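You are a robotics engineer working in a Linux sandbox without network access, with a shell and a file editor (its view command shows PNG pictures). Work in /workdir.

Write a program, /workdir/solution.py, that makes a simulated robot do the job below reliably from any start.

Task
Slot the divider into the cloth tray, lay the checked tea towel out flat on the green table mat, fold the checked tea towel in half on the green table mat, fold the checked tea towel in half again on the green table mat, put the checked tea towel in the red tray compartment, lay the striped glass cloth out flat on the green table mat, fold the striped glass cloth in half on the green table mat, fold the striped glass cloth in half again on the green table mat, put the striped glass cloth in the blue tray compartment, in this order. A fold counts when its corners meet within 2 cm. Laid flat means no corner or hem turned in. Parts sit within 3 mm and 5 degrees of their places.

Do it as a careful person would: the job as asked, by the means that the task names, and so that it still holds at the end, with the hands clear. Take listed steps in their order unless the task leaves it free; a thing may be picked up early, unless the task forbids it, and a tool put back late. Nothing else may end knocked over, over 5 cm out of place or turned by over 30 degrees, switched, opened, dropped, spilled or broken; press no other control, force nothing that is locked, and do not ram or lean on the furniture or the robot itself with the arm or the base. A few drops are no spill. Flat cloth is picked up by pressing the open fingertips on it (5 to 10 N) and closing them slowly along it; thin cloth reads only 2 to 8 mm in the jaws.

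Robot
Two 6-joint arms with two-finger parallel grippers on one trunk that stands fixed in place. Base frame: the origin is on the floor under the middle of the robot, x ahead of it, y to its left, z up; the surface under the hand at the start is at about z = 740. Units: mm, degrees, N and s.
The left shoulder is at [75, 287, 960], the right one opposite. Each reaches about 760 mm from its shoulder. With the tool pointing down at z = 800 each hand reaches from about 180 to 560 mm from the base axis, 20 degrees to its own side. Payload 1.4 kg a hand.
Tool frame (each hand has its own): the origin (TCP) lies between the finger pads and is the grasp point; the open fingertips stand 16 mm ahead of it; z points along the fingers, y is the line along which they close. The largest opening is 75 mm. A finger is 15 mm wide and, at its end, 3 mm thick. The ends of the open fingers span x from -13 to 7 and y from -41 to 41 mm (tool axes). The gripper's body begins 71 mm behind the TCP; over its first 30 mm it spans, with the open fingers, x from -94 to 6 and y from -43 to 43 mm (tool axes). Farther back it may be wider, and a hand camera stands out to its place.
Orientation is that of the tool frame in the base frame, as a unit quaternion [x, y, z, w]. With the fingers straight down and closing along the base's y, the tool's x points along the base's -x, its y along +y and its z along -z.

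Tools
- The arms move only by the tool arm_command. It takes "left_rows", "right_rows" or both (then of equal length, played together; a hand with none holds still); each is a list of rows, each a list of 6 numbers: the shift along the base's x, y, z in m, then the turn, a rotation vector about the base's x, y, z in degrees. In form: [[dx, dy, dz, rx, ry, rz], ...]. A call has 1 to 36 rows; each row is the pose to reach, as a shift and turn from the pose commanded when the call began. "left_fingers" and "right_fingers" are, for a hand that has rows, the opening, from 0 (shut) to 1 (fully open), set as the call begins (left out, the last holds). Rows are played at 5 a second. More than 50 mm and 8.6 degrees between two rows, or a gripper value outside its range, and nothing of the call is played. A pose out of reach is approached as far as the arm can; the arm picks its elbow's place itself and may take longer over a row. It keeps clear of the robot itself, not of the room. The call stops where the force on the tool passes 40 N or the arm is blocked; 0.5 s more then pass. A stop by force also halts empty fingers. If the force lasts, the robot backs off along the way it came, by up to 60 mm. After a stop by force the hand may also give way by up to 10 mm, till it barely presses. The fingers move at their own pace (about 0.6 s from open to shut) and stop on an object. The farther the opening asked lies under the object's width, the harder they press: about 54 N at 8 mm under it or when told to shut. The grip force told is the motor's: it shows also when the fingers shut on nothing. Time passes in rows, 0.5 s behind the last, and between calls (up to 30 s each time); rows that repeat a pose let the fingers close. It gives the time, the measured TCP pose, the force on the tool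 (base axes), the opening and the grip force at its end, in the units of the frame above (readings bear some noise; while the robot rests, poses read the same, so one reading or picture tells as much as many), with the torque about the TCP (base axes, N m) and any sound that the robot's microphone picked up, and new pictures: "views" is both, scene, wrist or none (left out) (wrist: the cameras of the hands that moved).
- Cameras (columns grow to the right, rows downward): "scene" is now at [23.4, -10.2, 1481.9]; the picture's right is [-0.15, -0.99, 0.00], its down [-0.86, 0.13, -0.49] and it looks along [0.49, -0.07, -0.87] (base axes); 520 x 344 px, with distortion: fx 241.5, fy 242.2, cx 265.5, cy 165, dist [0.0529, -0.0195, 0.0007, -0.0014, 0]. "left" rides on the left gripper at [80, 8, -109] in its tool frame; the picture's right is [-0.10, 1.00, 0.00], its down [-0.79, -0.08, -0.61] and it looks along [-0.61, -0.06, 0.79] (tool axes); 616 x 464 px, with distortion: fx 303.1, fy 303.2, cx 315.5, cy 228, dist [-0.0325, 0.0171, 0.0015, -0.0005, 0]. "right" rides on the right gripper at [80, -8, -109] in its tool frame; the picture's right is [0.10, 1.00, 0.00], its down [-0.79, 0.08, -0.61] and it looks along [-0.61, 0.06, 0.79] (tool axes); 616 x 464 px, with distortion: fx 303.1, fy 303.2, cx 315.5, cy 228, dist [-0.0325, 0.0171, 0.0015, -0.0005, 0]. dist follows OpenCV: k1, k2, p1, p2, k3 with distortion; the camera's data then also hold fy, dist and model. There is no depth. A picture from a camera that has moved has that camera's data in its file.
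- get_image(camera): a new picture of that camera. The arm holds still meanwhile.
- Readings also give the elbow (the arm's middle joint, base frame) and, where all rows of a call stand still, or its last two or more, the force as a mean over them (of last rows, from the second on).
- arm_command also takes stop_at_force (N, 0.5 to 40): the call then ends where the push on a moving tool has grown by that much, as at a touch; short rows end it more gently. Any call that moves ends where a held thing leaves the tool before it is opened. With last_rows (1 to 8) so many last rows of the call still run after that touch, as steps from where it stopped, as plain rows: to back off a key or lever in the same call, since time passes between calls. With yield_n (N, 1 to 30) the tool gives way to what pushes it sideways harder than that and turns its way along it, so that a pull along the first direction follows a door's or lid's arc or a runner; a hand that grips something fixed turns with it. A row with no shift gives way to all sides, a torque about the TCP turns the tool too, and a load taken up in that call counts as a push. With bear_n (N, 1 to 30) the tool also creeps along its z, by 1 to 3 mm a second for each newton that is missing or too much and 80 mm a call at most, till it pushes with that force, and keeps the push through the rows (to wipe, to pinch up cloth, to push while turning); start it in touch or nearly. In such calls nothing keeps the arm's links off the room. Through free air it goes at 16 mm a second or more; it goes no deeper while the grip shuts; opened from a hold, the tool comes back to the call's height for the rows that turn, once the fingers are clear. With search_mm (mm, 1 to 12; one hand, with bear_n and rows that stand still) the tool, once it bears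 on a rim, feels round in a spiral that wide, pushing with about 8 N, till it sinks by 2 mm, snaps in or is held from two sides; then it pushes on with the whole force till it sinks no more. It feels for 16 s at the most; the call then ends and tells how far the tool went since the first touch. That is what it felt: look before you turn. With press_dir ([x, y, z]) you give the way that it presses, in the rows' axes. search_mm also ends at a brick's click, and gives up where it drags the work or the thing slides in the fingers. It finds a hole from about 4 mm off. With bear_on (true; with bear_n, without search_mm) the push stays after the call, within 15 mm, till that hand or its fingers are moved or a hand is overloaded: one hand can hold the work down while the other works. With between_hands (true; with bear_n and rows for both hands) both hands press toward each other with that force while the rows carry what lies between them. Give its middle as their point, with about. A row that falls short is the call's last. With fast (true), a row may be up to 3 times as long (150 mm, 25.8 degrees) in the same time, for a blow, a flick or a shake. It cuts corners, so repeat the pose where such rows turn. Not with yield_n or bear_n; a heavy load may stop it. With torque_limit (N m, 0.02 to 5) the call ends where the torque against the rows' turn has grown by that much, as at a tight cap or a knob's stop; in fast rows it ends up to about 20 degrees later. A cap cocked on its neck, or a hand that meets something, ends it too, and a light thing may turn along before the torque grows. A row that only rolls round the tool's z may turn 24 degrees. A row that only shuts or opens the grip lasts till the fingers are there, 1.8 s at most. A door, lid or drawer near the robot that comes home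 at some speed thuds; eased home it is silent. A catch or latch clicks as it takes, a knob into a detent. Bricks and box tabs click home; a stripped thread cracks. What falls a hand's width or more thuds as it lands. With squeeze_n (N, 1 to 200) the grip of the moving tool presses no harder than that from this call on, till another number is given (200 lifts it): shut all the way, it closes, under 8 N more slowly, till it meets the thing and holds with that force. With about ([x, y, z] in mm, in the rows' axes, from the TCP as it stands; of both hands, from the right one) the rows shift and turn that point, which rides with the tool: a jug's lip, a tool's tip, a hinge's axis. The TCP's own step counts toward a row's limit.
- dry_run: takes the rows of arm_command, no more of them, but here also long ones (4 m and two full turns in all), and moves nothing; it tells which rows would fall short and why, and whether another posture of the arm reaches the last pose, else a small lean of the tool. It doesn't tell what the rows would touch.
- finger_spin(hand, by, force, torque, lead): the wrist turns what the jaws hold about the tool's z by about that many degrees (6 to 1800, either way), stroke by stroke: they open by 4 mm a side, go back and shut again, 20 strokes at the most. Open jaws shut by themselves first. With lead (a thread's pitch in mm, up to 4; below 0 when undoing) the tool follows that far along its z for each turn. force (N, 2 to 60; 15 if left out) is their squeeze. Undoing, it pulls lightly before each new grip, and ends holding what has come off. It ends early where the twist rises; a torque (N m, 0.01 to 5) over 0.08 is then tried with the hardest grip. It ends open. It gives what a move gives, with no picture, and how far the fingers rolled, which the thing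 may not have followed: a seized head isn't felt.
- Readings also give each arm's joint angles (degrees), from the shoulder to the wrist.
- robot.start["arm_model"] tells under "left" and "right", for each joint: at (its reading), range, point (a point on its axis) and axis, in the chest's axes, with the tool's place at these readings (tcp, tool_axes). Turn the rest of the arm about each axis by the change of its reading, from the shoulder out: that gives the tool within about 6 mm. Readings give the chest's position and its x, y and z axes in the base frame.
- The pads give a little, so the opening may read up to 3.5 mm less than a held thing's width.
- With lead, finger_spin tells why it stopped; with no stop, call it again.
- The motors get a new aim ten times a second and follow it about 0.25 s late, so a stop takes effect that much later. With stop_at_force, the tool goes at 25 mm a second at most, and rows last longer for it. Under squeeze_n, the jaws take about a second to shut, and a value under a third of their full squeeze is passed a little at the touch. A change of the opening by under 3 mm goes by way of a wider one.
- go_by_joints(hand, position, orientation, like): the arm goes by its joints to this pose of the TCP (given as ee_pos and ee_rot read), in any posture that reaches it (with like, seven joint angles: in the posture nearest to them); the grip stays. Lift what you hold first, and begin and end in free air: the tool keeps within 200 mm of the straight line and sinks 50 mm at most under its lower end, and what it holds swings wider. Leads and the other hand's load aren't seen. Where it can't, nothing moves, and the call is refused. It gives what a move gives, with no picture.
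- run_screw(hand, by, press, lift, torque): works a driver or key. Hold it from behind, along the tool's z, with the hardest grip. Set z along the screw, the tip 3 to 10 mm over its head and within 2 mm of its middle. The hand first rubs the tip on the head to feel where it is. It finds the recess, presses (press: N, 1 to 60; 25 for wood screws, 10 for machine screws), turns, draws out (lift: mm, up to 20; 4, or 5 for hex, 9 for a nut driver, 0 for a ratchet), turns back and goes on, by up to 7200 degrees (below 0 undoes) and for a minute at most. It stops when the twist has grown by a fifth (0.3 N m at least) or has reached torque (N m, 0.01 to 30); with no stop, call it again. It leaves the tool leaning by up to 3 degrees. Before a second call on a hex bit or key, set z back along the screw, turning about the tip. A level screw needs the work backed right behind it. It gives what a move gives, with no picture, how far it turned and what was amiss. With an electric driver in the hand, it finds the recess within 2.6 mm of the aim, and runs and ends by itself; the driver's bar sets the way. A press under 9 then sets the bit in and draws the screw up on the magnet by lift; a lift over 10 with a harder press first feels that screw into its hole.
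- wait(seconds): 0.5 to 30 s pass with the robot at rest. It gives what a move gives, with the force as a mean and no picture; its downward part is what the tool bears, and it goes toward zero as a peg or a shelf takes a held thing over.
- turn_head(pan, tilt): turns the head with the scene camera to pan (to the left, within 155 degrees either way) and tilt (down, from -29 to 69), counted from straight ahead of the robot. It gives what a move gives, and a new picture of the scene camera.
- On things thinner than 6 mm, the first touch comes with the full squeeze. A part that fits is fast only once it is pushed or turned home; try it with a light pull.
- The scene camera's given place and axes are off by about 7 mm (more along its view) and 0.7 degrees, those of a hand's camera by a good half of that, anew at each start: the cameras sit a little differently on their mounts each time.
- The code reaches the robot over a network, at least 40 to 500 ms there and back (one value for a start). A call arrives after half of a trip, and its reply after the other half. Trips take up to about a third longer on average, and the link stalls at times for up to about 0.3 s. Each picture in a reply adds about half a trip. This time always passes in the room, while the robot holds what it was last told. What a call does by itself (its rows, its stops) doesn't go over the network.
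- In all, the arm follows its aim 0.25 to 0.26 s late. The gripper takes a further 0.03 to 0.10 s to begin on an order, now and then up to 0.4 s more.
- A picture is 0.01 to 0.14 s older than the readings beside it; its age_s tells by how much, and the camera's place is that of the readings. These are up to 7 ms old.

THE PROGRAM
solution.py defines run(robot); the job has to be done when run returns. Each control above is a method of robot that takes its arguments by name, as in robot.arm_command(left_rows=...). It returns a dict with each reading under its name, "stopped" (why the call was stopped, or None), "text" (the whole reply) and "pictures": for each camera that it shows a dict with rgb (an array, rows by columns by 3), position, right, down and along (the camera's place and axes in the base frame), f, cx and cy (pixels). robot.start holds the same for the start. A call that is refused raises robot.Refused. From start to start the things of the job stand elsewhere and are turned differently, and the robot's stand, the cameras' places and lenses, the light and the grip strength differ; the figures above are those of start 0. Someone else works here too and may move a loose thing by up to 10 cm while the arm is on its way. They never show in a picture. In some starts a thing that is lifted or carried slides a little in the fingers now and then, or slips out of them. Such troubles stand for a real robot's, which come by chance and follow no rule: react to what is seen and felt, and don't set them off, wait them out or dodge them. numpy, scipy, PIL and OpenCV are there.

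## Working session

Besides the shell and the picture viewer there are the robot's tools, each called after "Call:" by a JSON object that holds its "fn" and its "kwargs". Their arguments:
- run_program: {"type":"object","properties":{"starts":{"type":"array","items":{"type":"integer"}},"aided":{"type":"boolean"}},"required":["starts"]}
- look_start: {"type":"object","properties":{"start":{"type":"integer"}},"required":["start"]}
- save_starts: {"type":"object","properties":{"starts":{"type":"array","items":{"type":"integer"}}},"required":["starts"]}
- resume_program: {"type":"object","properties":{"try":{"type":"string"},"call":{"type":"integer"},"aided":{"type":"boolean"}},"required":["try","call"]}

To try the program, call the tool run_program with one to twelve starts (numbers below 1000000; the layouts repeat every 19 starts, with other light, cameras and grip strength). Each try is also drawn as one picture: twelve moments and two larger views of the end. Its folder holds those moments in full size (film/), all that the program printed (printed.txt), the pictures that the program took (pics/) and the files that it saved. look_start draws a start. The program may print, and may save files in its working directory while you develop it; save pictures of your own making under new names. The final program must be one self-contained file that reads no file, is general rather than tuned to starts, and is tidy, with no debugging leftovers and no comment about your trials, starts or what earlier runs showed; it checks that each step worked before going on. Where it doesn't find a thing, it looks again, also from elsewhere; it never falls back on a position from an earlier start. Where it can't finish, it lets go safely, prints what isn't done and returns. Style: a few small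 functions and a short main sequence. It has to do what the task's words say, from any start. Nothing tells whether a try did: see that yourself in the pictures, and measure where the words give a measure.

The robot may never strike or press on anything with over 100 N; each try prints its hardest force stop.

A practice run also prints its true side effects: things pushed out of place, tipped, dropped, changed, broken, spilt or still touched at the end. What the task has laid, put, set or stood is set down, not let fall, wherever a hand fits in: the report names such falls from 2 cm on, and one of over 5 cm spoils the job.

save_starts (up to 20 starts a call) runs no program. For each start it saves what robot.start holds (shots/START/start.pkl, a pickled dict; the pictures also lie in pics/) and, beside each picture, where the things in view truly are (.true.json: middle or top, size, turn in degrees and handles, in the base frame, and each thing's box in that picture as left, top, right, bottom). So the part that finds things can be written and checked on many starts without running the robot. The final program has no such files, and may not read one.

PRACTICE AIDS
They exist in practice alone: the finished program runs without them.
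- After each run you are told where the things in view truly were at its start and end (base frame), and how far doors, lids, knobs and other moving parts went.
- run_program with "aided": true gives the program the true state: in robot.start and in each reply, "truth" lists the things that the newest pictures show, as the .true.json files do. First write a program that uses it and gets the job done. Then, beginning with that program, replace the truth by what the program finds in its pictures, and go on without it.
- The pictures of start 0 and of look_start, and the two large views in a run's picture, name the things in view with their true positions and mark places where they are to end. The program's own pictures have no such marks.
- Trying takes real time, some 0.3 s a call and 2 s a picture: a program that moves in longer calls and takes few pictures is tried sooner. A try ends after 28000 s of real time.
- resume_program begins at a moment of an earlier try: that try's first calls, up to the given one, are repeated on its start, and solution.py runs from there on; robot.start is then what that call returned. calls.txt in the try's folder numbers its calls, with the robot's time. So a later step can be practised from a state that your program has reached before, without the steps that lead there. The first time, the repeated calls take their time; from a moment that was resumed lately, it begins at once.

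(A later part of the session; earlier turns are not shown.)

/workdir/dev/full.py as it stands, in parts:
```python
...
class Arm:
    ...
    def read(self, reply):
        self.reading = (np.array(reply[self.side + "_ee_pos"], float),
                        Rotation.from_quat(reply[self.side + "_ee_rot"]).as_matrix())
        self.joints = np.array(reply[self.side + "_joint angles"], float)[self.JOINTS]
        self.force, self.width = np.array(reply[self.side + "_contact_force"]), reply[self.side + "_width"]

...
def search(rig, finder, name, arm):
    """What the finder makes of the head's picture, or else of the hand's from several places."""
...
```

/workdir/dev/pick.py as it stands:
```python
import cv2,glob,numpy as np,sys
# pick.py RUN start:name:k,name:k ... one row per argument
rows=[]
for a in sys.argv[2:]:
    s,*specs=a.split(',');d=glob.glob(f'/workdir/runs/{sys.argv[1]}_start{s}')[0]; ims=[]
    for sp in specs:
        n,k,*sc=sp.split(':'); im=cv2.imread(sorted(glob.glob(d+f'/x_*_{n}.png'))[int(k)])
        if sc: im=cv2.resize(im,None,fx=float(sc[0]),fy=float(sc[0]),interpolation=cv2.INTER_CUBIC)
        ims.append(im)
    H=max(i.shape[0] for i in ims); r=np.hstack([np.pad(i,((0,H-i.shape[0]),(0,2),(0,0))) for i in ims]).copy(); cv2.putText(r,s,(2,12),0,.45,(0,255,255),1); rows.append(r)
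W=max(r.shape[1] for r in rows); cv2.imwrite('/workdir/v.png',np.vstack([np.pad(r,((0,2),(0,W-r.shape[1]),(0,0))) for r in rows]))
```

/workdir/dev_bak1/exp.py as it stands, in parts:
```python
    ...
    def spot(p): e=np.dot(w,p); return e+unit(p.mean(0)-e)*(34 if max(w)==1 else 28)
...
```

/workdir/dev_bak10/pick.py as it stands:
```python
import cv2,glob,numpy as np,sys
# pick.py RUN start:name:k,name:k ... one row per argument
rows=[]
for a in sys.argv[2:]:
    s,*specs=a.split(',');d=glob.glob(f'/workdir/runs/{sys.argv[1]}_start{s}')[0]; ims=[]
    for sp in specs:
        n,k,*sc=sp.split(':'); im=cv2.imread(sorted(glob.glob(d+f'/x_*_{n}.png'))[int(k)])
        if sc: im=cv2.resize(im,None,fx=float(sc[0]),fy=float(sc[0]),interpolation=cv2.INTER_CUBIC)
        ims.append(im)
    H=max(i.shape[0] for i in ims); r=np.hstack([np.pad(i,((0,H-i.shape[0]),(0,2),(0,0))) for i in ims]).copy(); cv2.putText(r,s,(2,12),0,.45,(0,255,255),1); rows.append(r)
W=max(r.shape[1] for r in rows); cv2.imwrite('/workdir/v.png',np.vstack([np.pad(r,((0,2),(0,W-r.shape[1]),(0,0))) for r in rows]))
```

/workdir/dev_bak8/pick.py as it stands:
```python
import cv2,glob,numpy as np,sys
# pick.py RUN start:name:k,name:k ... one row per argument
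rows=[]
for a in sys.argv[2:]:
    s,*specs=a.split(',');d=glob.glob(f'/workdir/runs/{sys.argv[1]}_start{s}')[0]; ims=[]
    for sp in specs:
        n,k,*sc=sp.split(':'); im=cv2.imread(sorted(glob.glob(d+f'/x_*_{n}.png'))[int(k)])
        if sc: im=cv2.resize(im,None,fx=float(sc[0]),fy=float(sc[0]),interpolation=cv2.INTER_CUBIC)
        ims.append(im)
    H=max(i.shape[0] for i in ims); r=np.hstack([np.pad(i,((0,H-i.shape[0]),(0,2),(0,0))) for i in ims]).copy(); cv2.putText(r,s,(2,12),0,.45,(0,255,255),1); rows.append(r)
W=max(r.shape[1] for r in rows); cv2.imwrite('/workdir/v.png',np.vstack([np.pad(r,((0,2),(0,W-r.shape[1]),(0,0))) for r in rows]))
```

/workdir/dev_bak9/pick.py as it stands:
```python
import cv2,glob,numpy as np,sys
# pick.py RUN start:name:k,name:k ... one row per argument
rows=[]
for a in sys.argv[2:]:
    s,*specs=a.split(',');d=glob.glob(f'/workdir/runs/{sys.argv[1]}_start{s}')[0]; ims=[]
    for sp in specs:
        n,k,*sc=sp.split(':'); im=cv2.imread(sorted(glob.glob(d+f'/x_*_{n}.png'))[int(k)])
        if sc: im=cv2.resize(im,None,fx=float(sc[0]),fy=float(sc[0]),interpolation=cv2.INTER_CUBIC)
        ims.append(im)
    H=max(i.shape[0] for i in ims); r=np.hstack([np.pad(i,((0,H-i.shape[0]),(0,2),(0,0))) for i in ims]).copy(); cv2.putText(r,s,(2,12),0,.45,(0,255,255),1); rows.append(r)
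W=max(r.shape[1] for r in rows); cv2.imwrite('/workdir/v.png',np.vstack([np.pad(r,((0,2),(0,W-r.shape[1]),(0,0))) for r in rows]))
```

View /workdir/v.png

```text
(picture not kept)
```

```bash
cd /workdir && cat dev/p2_divider.py
```

```text
# ---------------------------------------------------------------- tray and divider

FLOOR_Z, RIM_Z = 746.0, 780.0
TRAY_INSIDE = (378.0, 238.0)
FLOOR_SIZE, FLOOR_AT = (173.0, 234.0), {"red": 100.5, "blue": -100.5}
DIVIDER = np.array([236.0, 14.0, 52.0])
BOX = np.array([[x, y, z] for x in (-0.5, 0.5) for y in (-0.5, 0.5) for z in (-0.5, 0.5)])


def beyond(view, rays, corners):
    """By about how many pixels the rays pass outside the convex body with these corners."""
    local = (corners - view.place) @ view.axes
    planes = np.cross(local[:, None], local).reshape(-1, 3)
    planes = planes[((planes @ local.T).max(1) < 1e-3) & planes.any(1)]
    return 300 * (rays @ planes.T / np.hypot(planes[:, 0], planes[:, 1])).max(1)


def fit_pose(misfit, pose, spread):
    """The pose near the given one that fits best, and its points' median misfit."""
    def errors(x, scale):
        misses = misfit(*remounted(*pose, x * spread))
        return np.r_[np.sign(misses) * scale * np.sqrt(np.log1p((misses / scale) ** 2) * 40 / len(misses)), x]

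    x = np.zeros(6)
    for scale in (12, 4, 1.5):
        x = least_squares(errors, x, args=(scale,), max_nfev=15).x
    pose = remounted(*pose, x * spread)
    return pose, np.median(np.abs(misfit(*pose)))


def thinned(points, count=250):
    return points[::len(points) // count + 1]


def fit_tray(view, guess, colours=("red", "blue"), divider=None):
    """The tray's pose (middle of its floor) from where its coloured floors meet wood, or None."""
    rays = {}
    for colour in colours:
        points, _, _, outer = outline(view.rgb, blobs(ndi.binary_opening(dyed(view.rgb, colour, 2.1), iterations=2), 300))
        keep = np.linalg.norm(view.ground(points, FLOOR_Z) - (guess[0] + guess[1][:, 0] * FLOOR_AT[colour])[:2], axis=1) < 175
        if divider:
            keep &= beyond(view, view.rays(points), divider[0] + BOX * DIVIDER @ divider[1].T) > 9
        rays[colour] = view.rays(thinned(points[keep & (outer[:, 1] > 1.15 * outer[:, 2])]))
    if sum(map(len, rays.values())) < 60:
        return None

    def misfit(place, axes):
        rim = place + (BOX[::2] * [*TRAY_INSIDE, 0] + UP * (RIM_Z - FLOOR_Z)) @ axes.T
        floors = {c: place + (BOX[::2] * [*FLOOR_SIZE, 0] + [FLOOR_AT[c], 0, 0]) @ axes.T for c in rays}
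        return np.concatenate([np.maximum(beyond(view, rays[c], floors[c]), beyond(view, rays[c], rim)) for c in rays])

    pose, miss = fit_pose(misfit, guess, np.array([10, 10, 1.5, 0.3, 0.3, 3]))
    DBG.say("tray", pose[0], turn_vector(pose[1]), miss)  #DBG
    return pose if miss < 1.5 else None


def spot_tray(view, yaw, colours=("red", "blue")):
    plan, middles = Plan(view, FLOOR_Z, box=(250, 890, -640, -100)), []
    for colour in colours:
        plain = ndi.distance_transform_edt(dyed(plan.rgb, colour, 1.9) & plan.seen) * plan.step > 35
        if not plain.any():
            return None
        middles.append(plan.places[plain].mean(0))
    yaw = heading(middles[0] - middles[1]) if len(middles) == 2 else yaw
    middle = np.mean([m - FLOOR_AT[c] * towards(yaw) for c, m in zip(colours, middles)], 0)
    return fit_tray(view, (at(middle, FLOOR_Z), turn([0, 0, yaw])), colours)


def is_dark_wood(rgb):
    r, g, b = cv2.GaussianBlur(rgb.astype(np.float32), (0, 0), 0.8).transpose(2, 0, 1) + 2
    return (g < 85) & (r > 1.02 * g) & (r < 2 * g) & (r > 1.22 * b) & (g > b)


def off_tray(view, rays, tray):
    shell = tray[0] + (BOX * [TRAY_INSIDE[0] + 12, TRAY_INSIDE[1] + 12, RIM_Z - TABLE_Z] + 14 * UP) @ tray[1].T
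    return beyond(view, rays, shell) > 1.5


def fit_divider(view, guess, spread, tray=None):
    """The divider's pose (its middle) from its dark outline, leaving out what may be the tray's wall; or None."""
    points, _, inner, outer = outline(view.rgb, blobs(ndi.binary_opening(is_dark_wood(view.rgb)), 60), 3.0)
    if len(points) < 40:
        return None
    rays = view.rays(points)
    near = np.abs(beyond(view, rays, guess[0] + BOX * DIVIDER @ guess[1].T)) < 4 + 4500 / np.linalg.norm(guess[0] - view.place)
    rays = thinned(rays[near & (outer.max(1) > 1.25 * inner.max(1)) & (tray is None or off_tray(view, rays, tray))])
    if len(rays) < 40:
        return None
    pose, miss = fit_pose(lambda place, axes: beyond(view, rays, place + BOX * DIVIDER @ axes.T), guess, np.array(spread))
    DBG.say("divider", pose[0], heading(pose[1][:, 0]), pose[1][2, :2] * 57.3, miss, len(rays))  #DBG
    DBG.box(view, rays, pose[0] + BOX * DIVIDER @ pose[1].T)  #DBG
    return pose if miss < 1 + 300 / np.linalg.norm(pose[0] - view.place) else None


def spot_divider(view, tray):
    """The divider where it stands outside the tray."""
    z = TABLE_Z + DIVIDER[2] / 2
    plan = Plan(view, z, 3.0, (280, 880, -600, 200))
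    free = off_tray(view, view.rays(plan.pixels), tray).reshape(plan.seen.shape)
    dark = plan.redraw(is_dark_wood(view.rgb).astype(np.float32)) * free
    cells, best = np.stack(np.mgrid[-52:53, -52:53], -1) * plan.step, (0.35, None, None)
    for yaw in range(-90, 90, 2):
        along, across = np.abs(cells @ towards(yaw)), np.abs(cells @ towards(yaw + 90))
        bar, ring = (along < 130) & (across < 13), (along < 150) & (across < 30)
        score = cv2.filter2D(dark, -1, bar / bar.sum() - 0.5 * (ring & ~bar) / (ring & ~bar).sum())
        if score.max() > best[0]:
            best = score.max(), plan.places.reshape(-1, 2)[score.argmax()], yaw
    DBG.say("bar", best)  #DBG
    return None if best[1] is None else fit_divider(view, (at(best[1], z), turn([0, 0, best[2]])), [8, 8, 0, 0, 0, 3], tray)


# How the hand holds the divider: from above, near the end that its camera sees.
HOLD = np.array([-62.0, 0.0, 19.0]), facing(0, 20)


def joined(pose, relative):
    return pose[0] + pose[1] @ relative[0], pose[1] @ relative[1]


def inverse(pose):
    return -pose[1].T @ pose[0], pose[1].T


def raised(pose, height):
    return pose[0] + height * UP, pose[1]


def near_divider(rig, tray, divider):
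    """Brings the hand up to the standing divider; gives its pose as seen from there, or None."""
    arm = rig.right
    for back, height in ((35, 60), (18, 36)):
        if divider:
            rig.play({arm: [joined(divider, (HOLD[0] + [-back, 0, height], HOLD[1]))]}, hold=2, fingers={arm: 34}, squeeze_n=200)
            divider = fit_divider(rig.look(arm), divider, [8, 8, 0, 0, 0, 3], tray)
    return divider


def grip_divider(rig, divider):
    arm, hold = rig.right, joined(divider, HOLD)
    if rig.play({arm: [raised(hold, 30)]}, fingers={arm: 34}) or rig.play({arm: [hold]}, speed=60, hold=1):
        return False
    rig.grip({arm: 0}, rows=3)
    return 9 < arm.width < 17


def slot_pose(tray, along=0.0, across=0.0, lift=0.0, tilt=0.0, swing=0.0):
    """A pose of the divider, counted from its seat at the lower corner of the end by the mat."""
    seat, corner = tray[1] @ turn([0, 0, -90]), DIVIDER * [0.5, 0, 0.5]
    axes = seat @ turn([0, 0, swing]) @ turn([0, -tilt, 0])
    return tray[0] + seat @ [along - corner[0], across, lift] + axes @ corner, axes


def slot_state(tray, pose):
    """The five numbers of slot_pose for a pose of the divider."""
    place, axes = joined(inverse(slot_pose(tray)), pose)
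    corner = DIVIDER * [0.5, 0, 0.5]
    return np.r_[place + corner - axes @ corner, np.degrees(np.arcsin(axes[2, 0])), heading(axes[:, 0])]


def wiggle(start, end, swing, rows=18):
    """Slot states from start to end, with a swing about them that dies away."""
    return [np.add(start, np.subtract(end, start) * min(1, 1.3 * k / rows)) + np.multiply(swing, np.sin(k * 1.05) * min(1, (rows - k) / 6))
            for k in range(1, rows + 1)]


def insert_divider(rig, tray, short):
    """Lowers one end of the held divider so far short of the wall, draws it into its slot and lowers the other end."""
    arm, held, rim = rig.right, inverse(HOLD), RIM_Z - FLOOR_Z

    def go(states, **options):
        rig.move({arm: [joined(slot_pose(tray, *state), inverse(held)) for state in states]}, **options)
        DBG.say("slot", np.array(states[-1], float), slot_state(tray, joined(arm.pose, held)))  #DBG
        if arm.width < 9:
            raise Mishap("the divider has left the fingers")
        return slot_state(tray, joined(arm.pose, held))

    rig.move({arm: [raised(arm.aim, max(5.0, RIM_Z + 63 - arm.aim[0][2]))]}, speed=80)
    go([(14, 32, rim + 14, 6, 0)], speed=120, hold=2)
    view = rig.look(arm)
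    held = joined(inverse(arm.pose), fit_divider(view, joined(arm.pose, held), [6, 1, 1, 0, 0, 0.5]) or joined(arm.pose, held))
    tray = fit_tray(view, tray, divider=joined(arm.pose, held)) or tray
    DBG.say("held", joined(HOLD, held)[0], turn_vector(joined(HOLD, held)[1]))  #DBG
    go([(short, 0, rim + 12, 6, 0)], speed=60)
    if go(wiggle((short, 0, rim + 4, 6, 0), (short, 0, 20, 6, 0), (0, 4, 0, 0, 0)))[2] > 21.5:
        raise Mishap("the divider's end rests on the rim")
    for start, end, width in ((short, -8, short / 5), (5, -5, 5), (6, -5, 9)):
        if go(wiggle((start, 0, 20, 6, 0), (end, 0, 20, 6, 0), (0, width, 0, 0, 0), 12 if end < -5 else 18))[0] < 2.5:
            break
    if go(wiggle((-7, 0, 20, 6, 0), (-7, 0, 14, 0, 0), (0, 0, 0, 0, 1.5)))[3] > 3:
        go(wiggle((-9, 0, 14, 0, 0), (-9, 0, 14, 0, 0), (0, 0, 0, 0, 3)))
    _, _, lift, tilt, _ = go([(0, 0, -7, 0, 0)], speed=30, hold=2)
    rig.look(arm)  #DBG
    if lift > 16 or tilt > 1.6:
        raise Mishap("the divider does not go down")


def divider_in_slot(rig, tray):
    """The pose of the divider where it sits or leans in its slot, or None; and whether it is fully down."""
    arm = rig.right
    rig.play({arm: [(at(tray[0][:2] - [40, 0], 880), facing(0, 12))]}, hold=2)
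    view = rig.look(arm)
    seat = slot_pose(fit_tray(view, tray, divider=slot_pose(tray)) or tray)
    seen = fit_divider(view, seat, [0, 0, 5, 0, 3, 0])
    return seen, seen is not None and -9 < seen[0][2] - seat[0][2] < 2 and abs(seen[1][2, 0]) < 0.025


def succeeds(step, *arguments):
    try:
        step(*arguments)
    except Mishap as mishap:
        print(f"{step.__name__}: {mishap}")
        DBG.say("MISHAP", step.__name__, mishap)  #DBG
        return False
    return True


def slot_divider(rig):
    arm, leaning = rig.right, None
    for short in (9, 15, 12, 20, 9, 15):
        tray = search(rig, lambda view: spot_tray(view, rig.mat_yaw), "tray", arm)
        if not leaning:
            stand = near_divider(rig, tray, search(rig, lambda view: spot_divider(view, tray), "divider", arm))
        taken = stand and grip_divider(rig, leaning or stand)
        if taken and not succeeds(insert_divider, rig, tray, short) and arm.width > 9:
            rig.play({arm: [raised(arm.aim, RIM_Z + 85 - arm.aim[0][2]), raised(joined(stand, HOLD), 80), raised(joined(stand, HOLD), -2)]},
                     speed=80, hold=2)
            taken = False
        rig.grip({arm: 34})
        rig.play({arm: [raised(arm.aim, 60)]})
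        leaning, seated = divider_in_slot(rig, tray) if taken else (None, False)
        rig.park(wide=True)
        if seated:
            return
    raise Trouble("the divider would not go into its slot")
```

```bash
cd /workdir && awk -F'[][ ]' '$2>=57 && $2<=76' runs/089_start276/log.txt | sed -E 's/  */ /g' | cut -c1-170; echo; awk -F'[][ ]' '$2>=166 && $2<=196' runs/089_start267/log.txt | grep -v "SP " | sed -E 's/  */ /g; s/\|l[^|]*//' | cut -c1-150; grep -h "leant" runs/089_*/log.txt | sed -E 's/.*(the [a-z ]* leant[^N]*N).*/\1/' | sort | uniq -c
```

```text
[57 67s] tray [ 553.2 -427.5 745.5] [-0. 0.1 0.9] 0.27
[58 67s] bar (np.float32(0.89330363), array([ 499., -267.]), 2)
[58 67s] divider [ 495.4 -263.9 766. ] 2.87 [0. 0.] 0.42 96
[59 71s] . near_divider |r [ 396.5 -267.7 845.3] e[-2. 1. 0.3] Fz0 w33.5 t0.1 
[60 71s] divider [ 495.9 -264.4 766. ] 3.43 [0. 0.] 0.24 168
[61 73s] . near_divider |r [ 415.2 -267.5 821. ] e[-0.9 1.6 -0. ] Fz0 w33.5 t0.2 
[62 73s] divider [ 496.5 -265.5 766. ] 3.23 [0. 0.] 0.43 194
[63 74s] . grip_divider |r [ 434.3 -268.7 815.5] e[-0.3 0.2 0.5] Fz-0 w33.5 t0.1 
[64 75s] . grip_divider |r [ 435.9 -268.3 787.4] e[1.3 0.7 2.4] Fz0 w33.5 t0.1 
[65 77s] . grip_divider.grip |r [ 436. -268.4 786.7] e[1.4 0.6 1.7] Fz1 w13.6 t0.1 
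[66 78s] . insert_divider |r [ 428.5 -269.4 837.7] e[-6.1 -0.4 -5.3] Fz-3 w13.6 t-0.1 
[67 82s] . insert_divider |r [ 583.7 -369.5 842. ] e[-1. 4.5 -2.1] Fz-0 w13.6 t-0.5 
[67 82s] slot [14. 32. 48. 6. 0.] [ 8.8 30.6 46.6 5.3 0.3]
[68 82s] divider [ 583. -431.2 826.8] -88.31 [ 5.3 -0.5] 1.58 171
[68 82s] tray [ 585.7 -380.1 743.6] [ 0.1 -0.2 -15.1] 0.16
[68 82s] held [-2. -1.8 -1.8] [ 0. -0. 0.5]
[69 84s] . insert_divider |r [ 600.9 -325.1 840. ] e[-1.3 1.4 -2.3] Fz-2 w13.6 t7.6 
[69 84s] slot [ 9. 0. 46. 6. 0.] [ 6.1 5.1 45.8 3.8 -0.8]
[70 88s] . insert_divider |r [ 602. -328.2 827.3] e[-0.3 -1.7 11.1] Fz2 w13.6 t8.9 
[70 88s] slot [ 9. 0. 20. 6. 0.] [10. 7.9 32. 5.2 -0.7]
[70 88s] MISHAP insert_divider the divider's end rests on the rim
[71 95s] . slot_divider |r [ 446. -268.2 791.4] e[11.4 0.7 8.4] Fz2 w13.6 t-0.1 
[72 96s] . slot_divider.grip |r [ 439.6 -269.2 787.3] e[ 5. -0.3 4.3] Fz0 w34.7 t-0.2 
[73 97s] . slot_divider |r [ 433.9 -270.1 841.6] e[-0.7 -1.2 -1.4] Fz-2 w34.7 t-0.3 
[74 99s] . slot_divider.park |l [214.9 520.8 960.5] e[ 0.1 -0.5 0.5] Fz0 w74.9 t-0.2 |r [ 214.6 -519. 959.3] e[-0.2 2.1 -0.7] Fz-1 w34.7 t0.1 
[75 99s] tray [ 542.5 -549.4 745.6] [ 0.2 -0.1 -15. ] 0.22
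[76 99s] bar (np.float32(0.8610134), array([ 514., -264.]), 2)
[76 99s] divider [ 506.7 -264.1 766. ] 2.82 [0. 0.] 0.48 114

[166 276s] . touch |r [ 310.2 -116.4 766.4] e[0.6 0.1 1.4] Fz-0 w7.2 t0.0 
[167 278s] . touch |r [ 309.2 -116.3 759.9] e[0.3 0.3 0.9] Fz5 w7.2 t-0.1 
[168 279s] . stroke |r [ 317.2 -118.3 760. ] e[-9.1 -2.1 3. ] Fz6 w7.2 t0.7 
[169 280s] . stroke |r [ 318.2 -118.4 797.5] e[ 0.9 -0. -2.5] Fz-0 w7.2 t0.7 
[170 283s] . see.park |r [ 323.7 -356.4 960.1] e[-0.4 -0.4 0.1] Fz1 w7.2 t-0.0 
[171 283s] JUTS [21.5 23.4] -0.59 1.72
[171 283s] JUT 21.46 [273.3 128.5] [532.5 150.1]
[171 283s] JUT 23.38 [ 278.8 -129.1] [ 526. -154.8]
[172 285s] . scoop.grip |r [ 322.9 -356. 960.1] e[-1.2 0.1 0.1] Fz1 w72.5 t-0.1 
[173 285s] GRIP left (40, 0)
[174 285s] GRIP right (40, 0)
[175 290s] . scoop |r [ 298.6 -165.7 785.7] e[3. 0.8 2. ] Fz4 w72.5 t-28.9 
[176 293s] . scoop |r [ 298.4 -133.7 737.6] e[ 5.5 -10.9 -2.5] Fz6 w72.5 t-30.7 
[177 294s] . scoop |r [ 290.6 -125.5 757. ] e[ 1.1 -2.1 -1.5] Fz-1 w62.2 t-31.4 
[178 296s] . scoop |r [ 288.1 -124.8 767.5] e[ 0.9 -0.9 -0.2] Fz-1 w52.4 t-31.5 
[181 297s] . scoop |r [ 284.8 -130.9 766.2] e[-0.1 -0.4 -0.3] Fz1 w30.7 t-24.3 
[182 299s] . scoop |r [ 277.6 -135.3 763.6] e[2.3 0.9 0.8] Fz-1 w2.0 t-16.2 
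[183 301s] . scoop |r [ 308. -135. 816.7] e[ 0.8 0.5 -0.3] Fz-2 w2.0 t-11.4 
[183 301s] SCOOP [1.9, 2.0]
[184 307s] . fold |r [ 450.6 -144.7 801.2] e[ 0.9 -0.3 1.5] Fz1 w1.6 t44.7 
[185 307s] CORNER [ 13.2 -10. ] [-1.6 -1. 1.1]
[186 307s] CORNER [14.8 0.4] [ 0.9 -0.3 1.5]
[187 310s] . fold |r [ 522.5 -144.1 763.8] e[1.1 1.5 1.7] Fz1 w1.6 t45.7 
[187 310s] LAND [-0.5 -1. 1.2] 1.8 [1.1 1.5 1.7] 1.6
[190 311s] . release |r [ 519.5 -136.1 768. ] e[-0.8 -0.2 -2.8] Fz-3 w17.6 t31.9 
[191 314s] . release |r [ 516.8 -175.6 811.5] e[-2.1 0.5 -4.2] Fz-2 w31.8 t31.6 
[192 315s] . release 
[193 318s] . release 
[194 320s] . see.park |r [ 325.4 -354. 959.7] e[ 1.3 2. -0.3] Fz0 w31.8 t0.2 
[195 320s] FOLD half area 1.07 [3.8 3. 2.1 3.8] out [ 7.7 10.9] [296. 200. 303. 206.2] [450.6 -5.6] -0.87
[196 324s] . over 
      1 the left forearm leant on something, up to 10 N
      2 the right forearm leant on something, up to 14 N
      1 the right forearm leant on something, up to 5 N
      1 the right forearm leant on something, up to 7 N
```

```bash
cd /workdir && python3 - <<'E'
import cv2,glob,numpy as np
d='/workdir/runs/089_start276/'
fs=[f for f in sorted(glob.glob(d+'x_0*_box.png'))][2:4]+[d+'film/02_73s.png']
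print(fs, glob.glob('/workdir/runs/089_start267/film/*'))
cv2.imwrite('/workdir/v.png',np.hstack([cv2.resize(cv2.imread(f),(616,464)) for f in fs]))
E
```

```text
['/workdir/runs/089_start276/x_062_box.png', '/workdir/runs/089_start276/x_068_box.png', '/workdir/runs/089_start276/film/02_73s.png'] ['/workdir/runs/089_start267/film/10_601s.png', '/workdir/runs/089_start267/film/01_47s.png', '/workdir/runs/089_start267/film/07_398s.png', '/workdir/runs/089_start267/film/08_442s.png', '/workdir/runs/089_start267/film/03_169s.png', '/workdir/runs/089_start267/film/00_0s.png', '/workdir/runs/089_start267/film/02_86s.png', '/workdir/runs/089_start267/film/11_636s.png', '/workdir/runs/089_start267/film/06_353s.png', '/workdir/runs/089_start267/film/05_283s.png', '/workdir/runs/089_start267/film/09_532s.png', '/workdir/runs/089_start267/film/04_226s.png']
```

View /workdir/v.png

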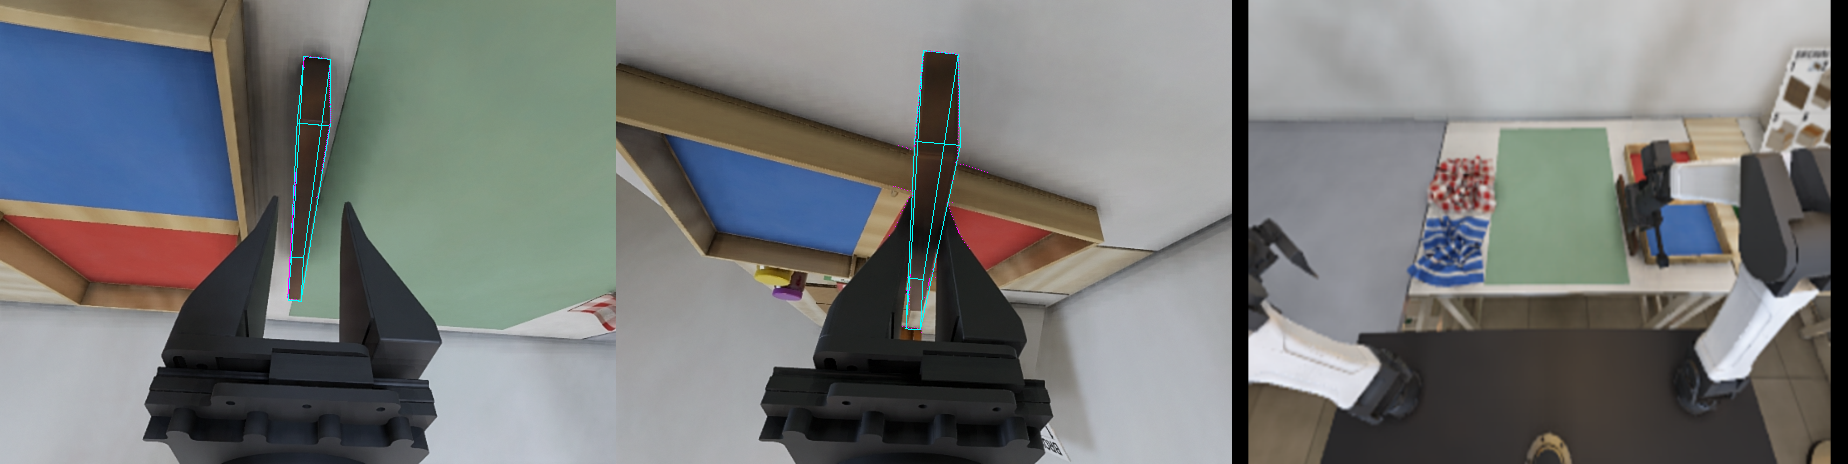

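```bash
cd /workdir && python3 - <<'E'
import glob,re,numpy as np
np.set_printoptions(precision=0,suppress=True)
F=lambda s:np.array([float(x) for x in s.split()])
R=[];S=[]
for d in sorted(glob.glob('runs/08[679]_start*')):
    L=open(d+'/log.txt').read().split('\n')
    t=next(l for l in L if '] tray ' in l); tp,tr=[F(x) for x in re.findall(r'\[([-\d. ]+)\]',t)[:2]]
    l66=next(l for l in L if 'insert_divider |' in l); S.append(F(re.search(r'e\[([^]]*)\]',l66)[1]))
    for i,l in enumerate(L):
        if 'GRIP right' in l:
            j=[x for x in L[:i] if 'JUT ' in x][-1]; spot=F(re.findall(r'\[([-\d. ]+)\]',j)[0])
            sc=[x for x in L[i:i+8] if '. scoop |' in x]
            if len(sc)<2: continue
            e=F(re.findall(r'e\[([^]]*)\]',sc[1])[1])
            a=np.radians(tr[2]); wall=tp[1]+125+(355-tp[0])*np.sin(a)
            R.append((spot[1]-wall,tp[0]-195-spot[0],d[5:],re.search(r'\((\d+)',l)[1],e,'STOP' if 'stopped' in sc[1] else ''))
for r in sorted(R,key=lambda r:r[0])[:34]: print(f'{r[0]:.0f} {r[1]:.0f}',*r[2:])
print(np.array(S).T)
E
```

```text
156 33 089_start267 40 [  6. -11.  -2.] 
158 59 086_start242 40 [0. 0. 1.] 
158 38 089_start272 46 [0. 0. 0.] STOP
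159 38 089_start272 46 [0. 0. 0.] STOP
159 38 089_start272 46 [0. 0. 0.] STOP
159 38 089_start272 46 [0. 0. 0.] STOP
159 60 087_start261 40 [-1.  0.  0.] 
160 38 087_start258 40 [0. 1. 0.] 
160 32 086_start229 40 [-1.  0.  1.] 
161 38 089_start272 46 [ 1. -2.  1.] 
161 33 087_start253 40 [-1. -0. -0.] 
162 89 089_start275 40 [-0. -2.  1.] 
163 34 086_start234 40 [-0.  1.  1.] 
163 61 087_start260 40 [-1. -1.  0.] 
164 100 087_start255 40 [-0. -2.  1.] 
164 35 086_start228 40 [0. 1. 1.] 
164 37 089_start266 40 [-0.  0.  1.] 
165 37 089_start277 40 [-0.  0.  1.] 
166 105 086_start236 40 [ 0. -1.  1.] 
166 101 089_start274 40 [-0. -0.  0.] 
166 65 089_start271 40 [-0.  1.  1.] 
168 93 087_start256 40 [1. 0. 2.] 
168 46 089_start273 40 [-1. -0. -1.] 
169 34 089_start268 52 [ 2. -2.  2.] 
169 59 086_start242 40 [-0.  1. -0.] 
169 36 086_start228 40 [-0. -0.  0.] 
169 38 089_start277 40 [-1.  0.  0.] 
170 55 087_start254 40 [-1. -0.  0.] 
170 74 086_start238 40 [ 1. -1.  0.] 
170 33 087_start253 40 [ 1. -0.  0.] 
172 33 086_start240 40 [ 0. -0.  0.] 
172 36 086_start244 40 [ 0. -0.  0.] 
172 31 089_start270 40 [ 0. -0.  1.] 
172 34 086_start229 40 [ 1. -0.  2.] 
[[-6. -7. -2. -6. -6. -6. -6. -6. -6. -6. -5. -7. -6. -7. -8. -6. -2. -6.
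  -7. -6. -5. -6. -4. -6. -6. -7. -6. -7. -2. -6. -6. -8. -5. -6. -6. -6.]
 [-0. -1.  1. -1. -0. -0.  0. -1.  0.  0.  0.  0. -2.  0.  1. -0. -1. -0.
   0. -0. -0. -0.  1.  0. -0. -2.  0. -1. -0. -0. -1. -0. -0. -0. -0.  1.]
 [-4. -4. -3. -7. -6. -6. -5. -6. -5. -6. -5. -6. -5. -5. -7. -5. -1. -5.
  -6. -6. -5. -4. -6. -7. -5. -5. -5. -6. -1. -5. -4. -4. -6. -5. -5. -6.]]
```

```bash
cd /workdir && python3 dev/pick.py 089 268,turned:0:1,scoop:0:0.7,landed:0:1.3,target:0:2,target:1:2,half:0:1.3 277,turned:0:1,scoop:0:0.7,landed:0:1.3,target:0:2,target:1:2,half:0:1.3 266,turned:0:1,scoop:0:0.7,landed:0:1.3,target:0:2,target:1:2,half:0:1.3 273,turned:0:1,scoop:0:0.7,landed:0:1.3,target:0:2,target:1:2,half:0:1.3
```

```text
(no output)
```

View /workdir/v.png

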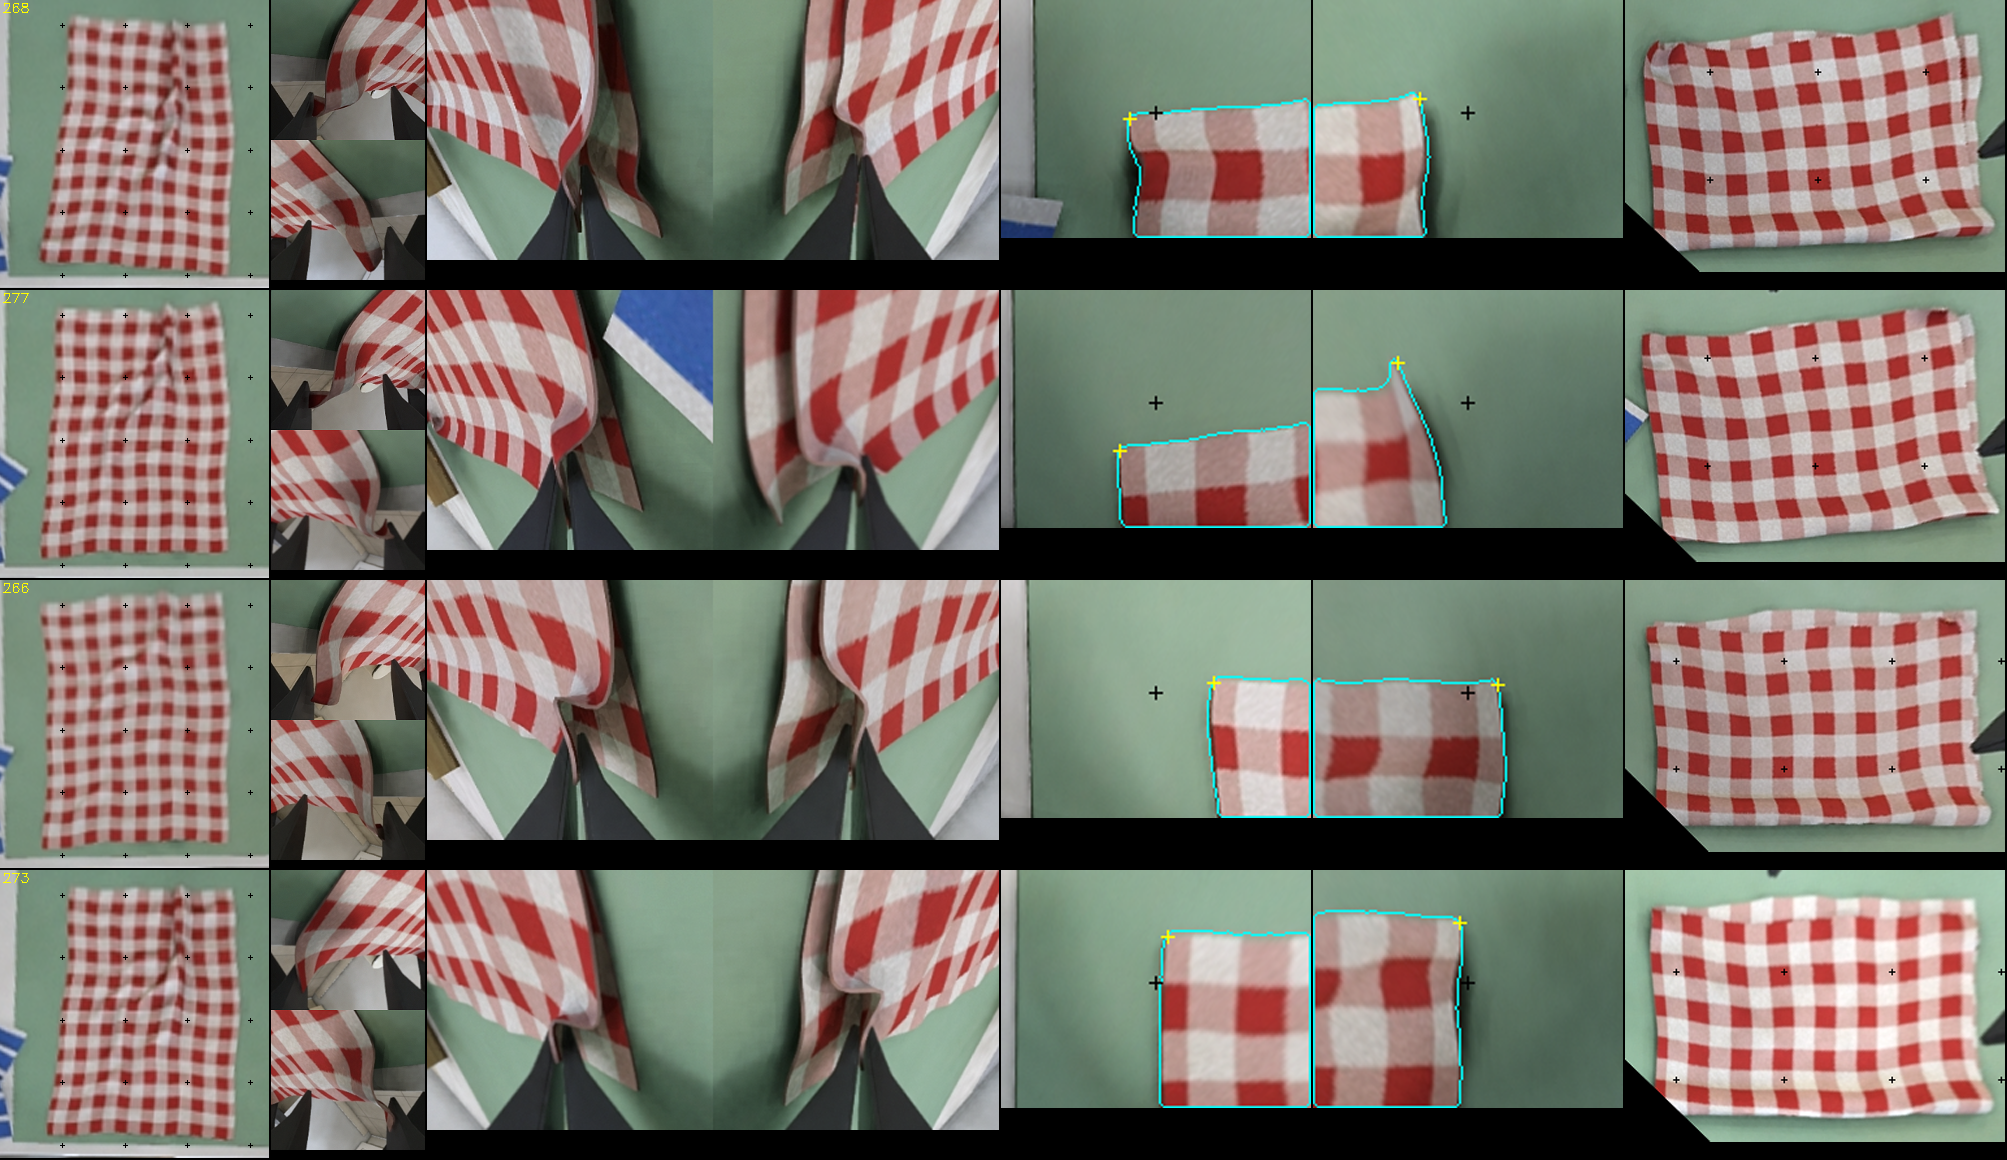

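```bash
cd /workdir && grep -h "\] EDGE" runs/089_*/log.txt | awk '{printf "%s ", $4}'; echo; python3 - <<'E'
import glob,re,cv2,numpy as np
ims=[]
for d in sorted(glob.glob('runs/08[2469]_start*')):
    L=open(d+'/log.txt').read().split('\n')
    for l in L:
        if '] EDGE' in l:
            t=int(re.search(r' (\d+)s',l)[1])
            for f in glob.glob(d+'/film/*s.png'):
                tf=int(f.split('_')[-1][:-5])
                if -1<=tf-t<=6: print(f,tf-t,cv2.imread(f).shape); ims.append(f)
out=[]
for s in (266,269,270,273):
    f=sorted(glob.glob(f'runs/089_start{s}/x_*_edge.png'))[0].replace('edge','right'); out.append(cv2.resize(cv2.imread(f)[20:300,160:480],None,fx=1.5,fy=1.5,interpolation=cv2.INTER_CUBIC))
cv2.imwrite('v.png',np.hstack(out))
E
```

```text
3.0 3.2 3.9 3.2 3.0 3.6 2.6 3.4 3.1 2.5 2.9 Traceback (most recent call last):
  File "<stdin>", line 4, in <module>
FileNotFoundError: [Errno 2] No such file or directory: 'runs/082_start189/log.txt'
```

View /workdir/v.png

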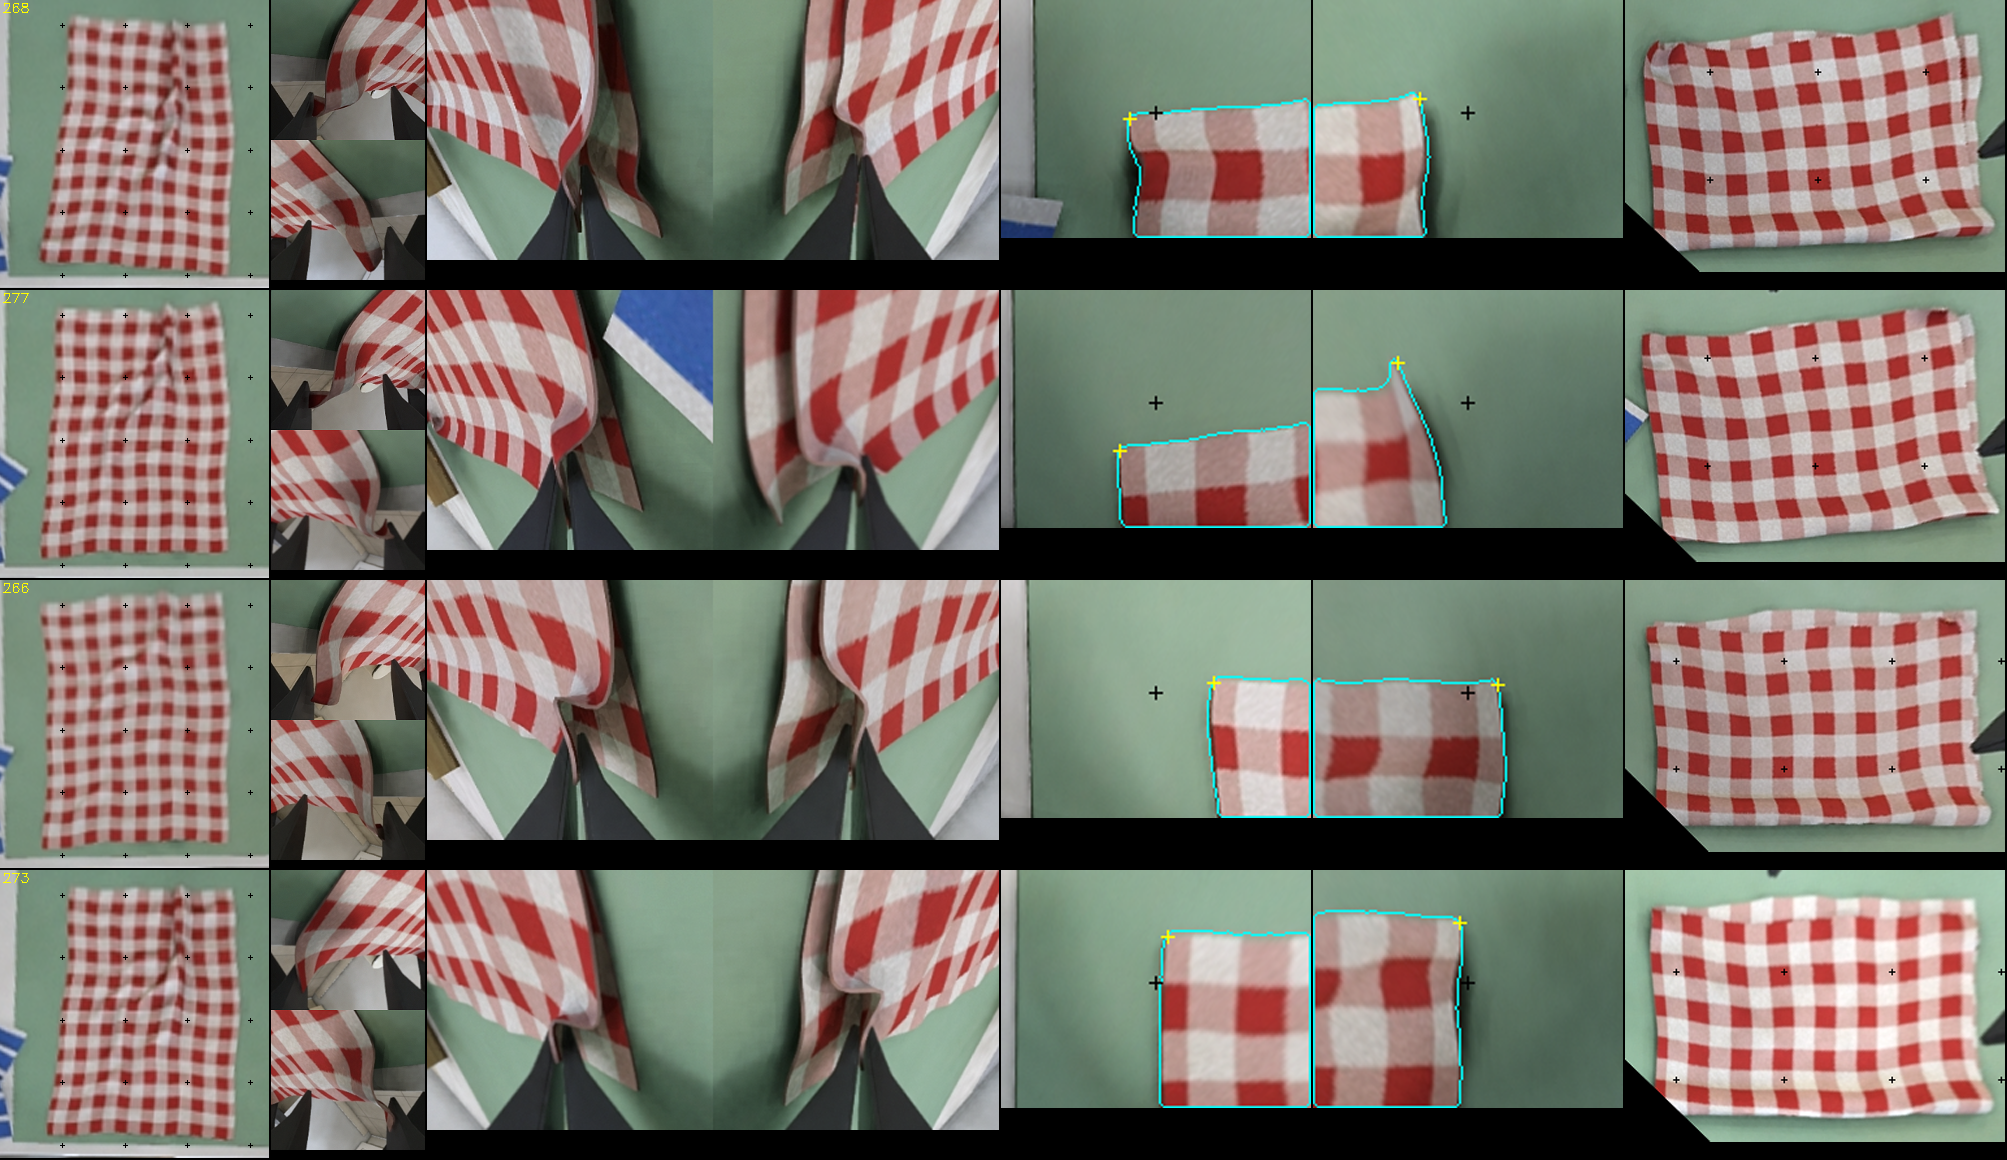

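```bash
cd /workdir && python3 - <<'E'
import glob,cv2,numpy as np
ims=[]
for d in sorted(glob.glob('runs/089_start*')):
    f=sorted(glob.glob(d+'/x_*_quarter.png'))
    if f: im=cv2.resize(cv2.imread(f[0])[35:230],None,fx=1.2,fy=1.2,interpolation=cv2.INTER_CUBIC); cv2.putText(im,d[-3:],(2,12),0,.45,(0,255,255),1); ims.append(im)
ims.append(ims[0]*0)
cv2.imwrite('v.png',np.vstack([np.hstack(ims[:6]),np.hstack(ims[6:12])]))
E
```

```text
(no output)
```

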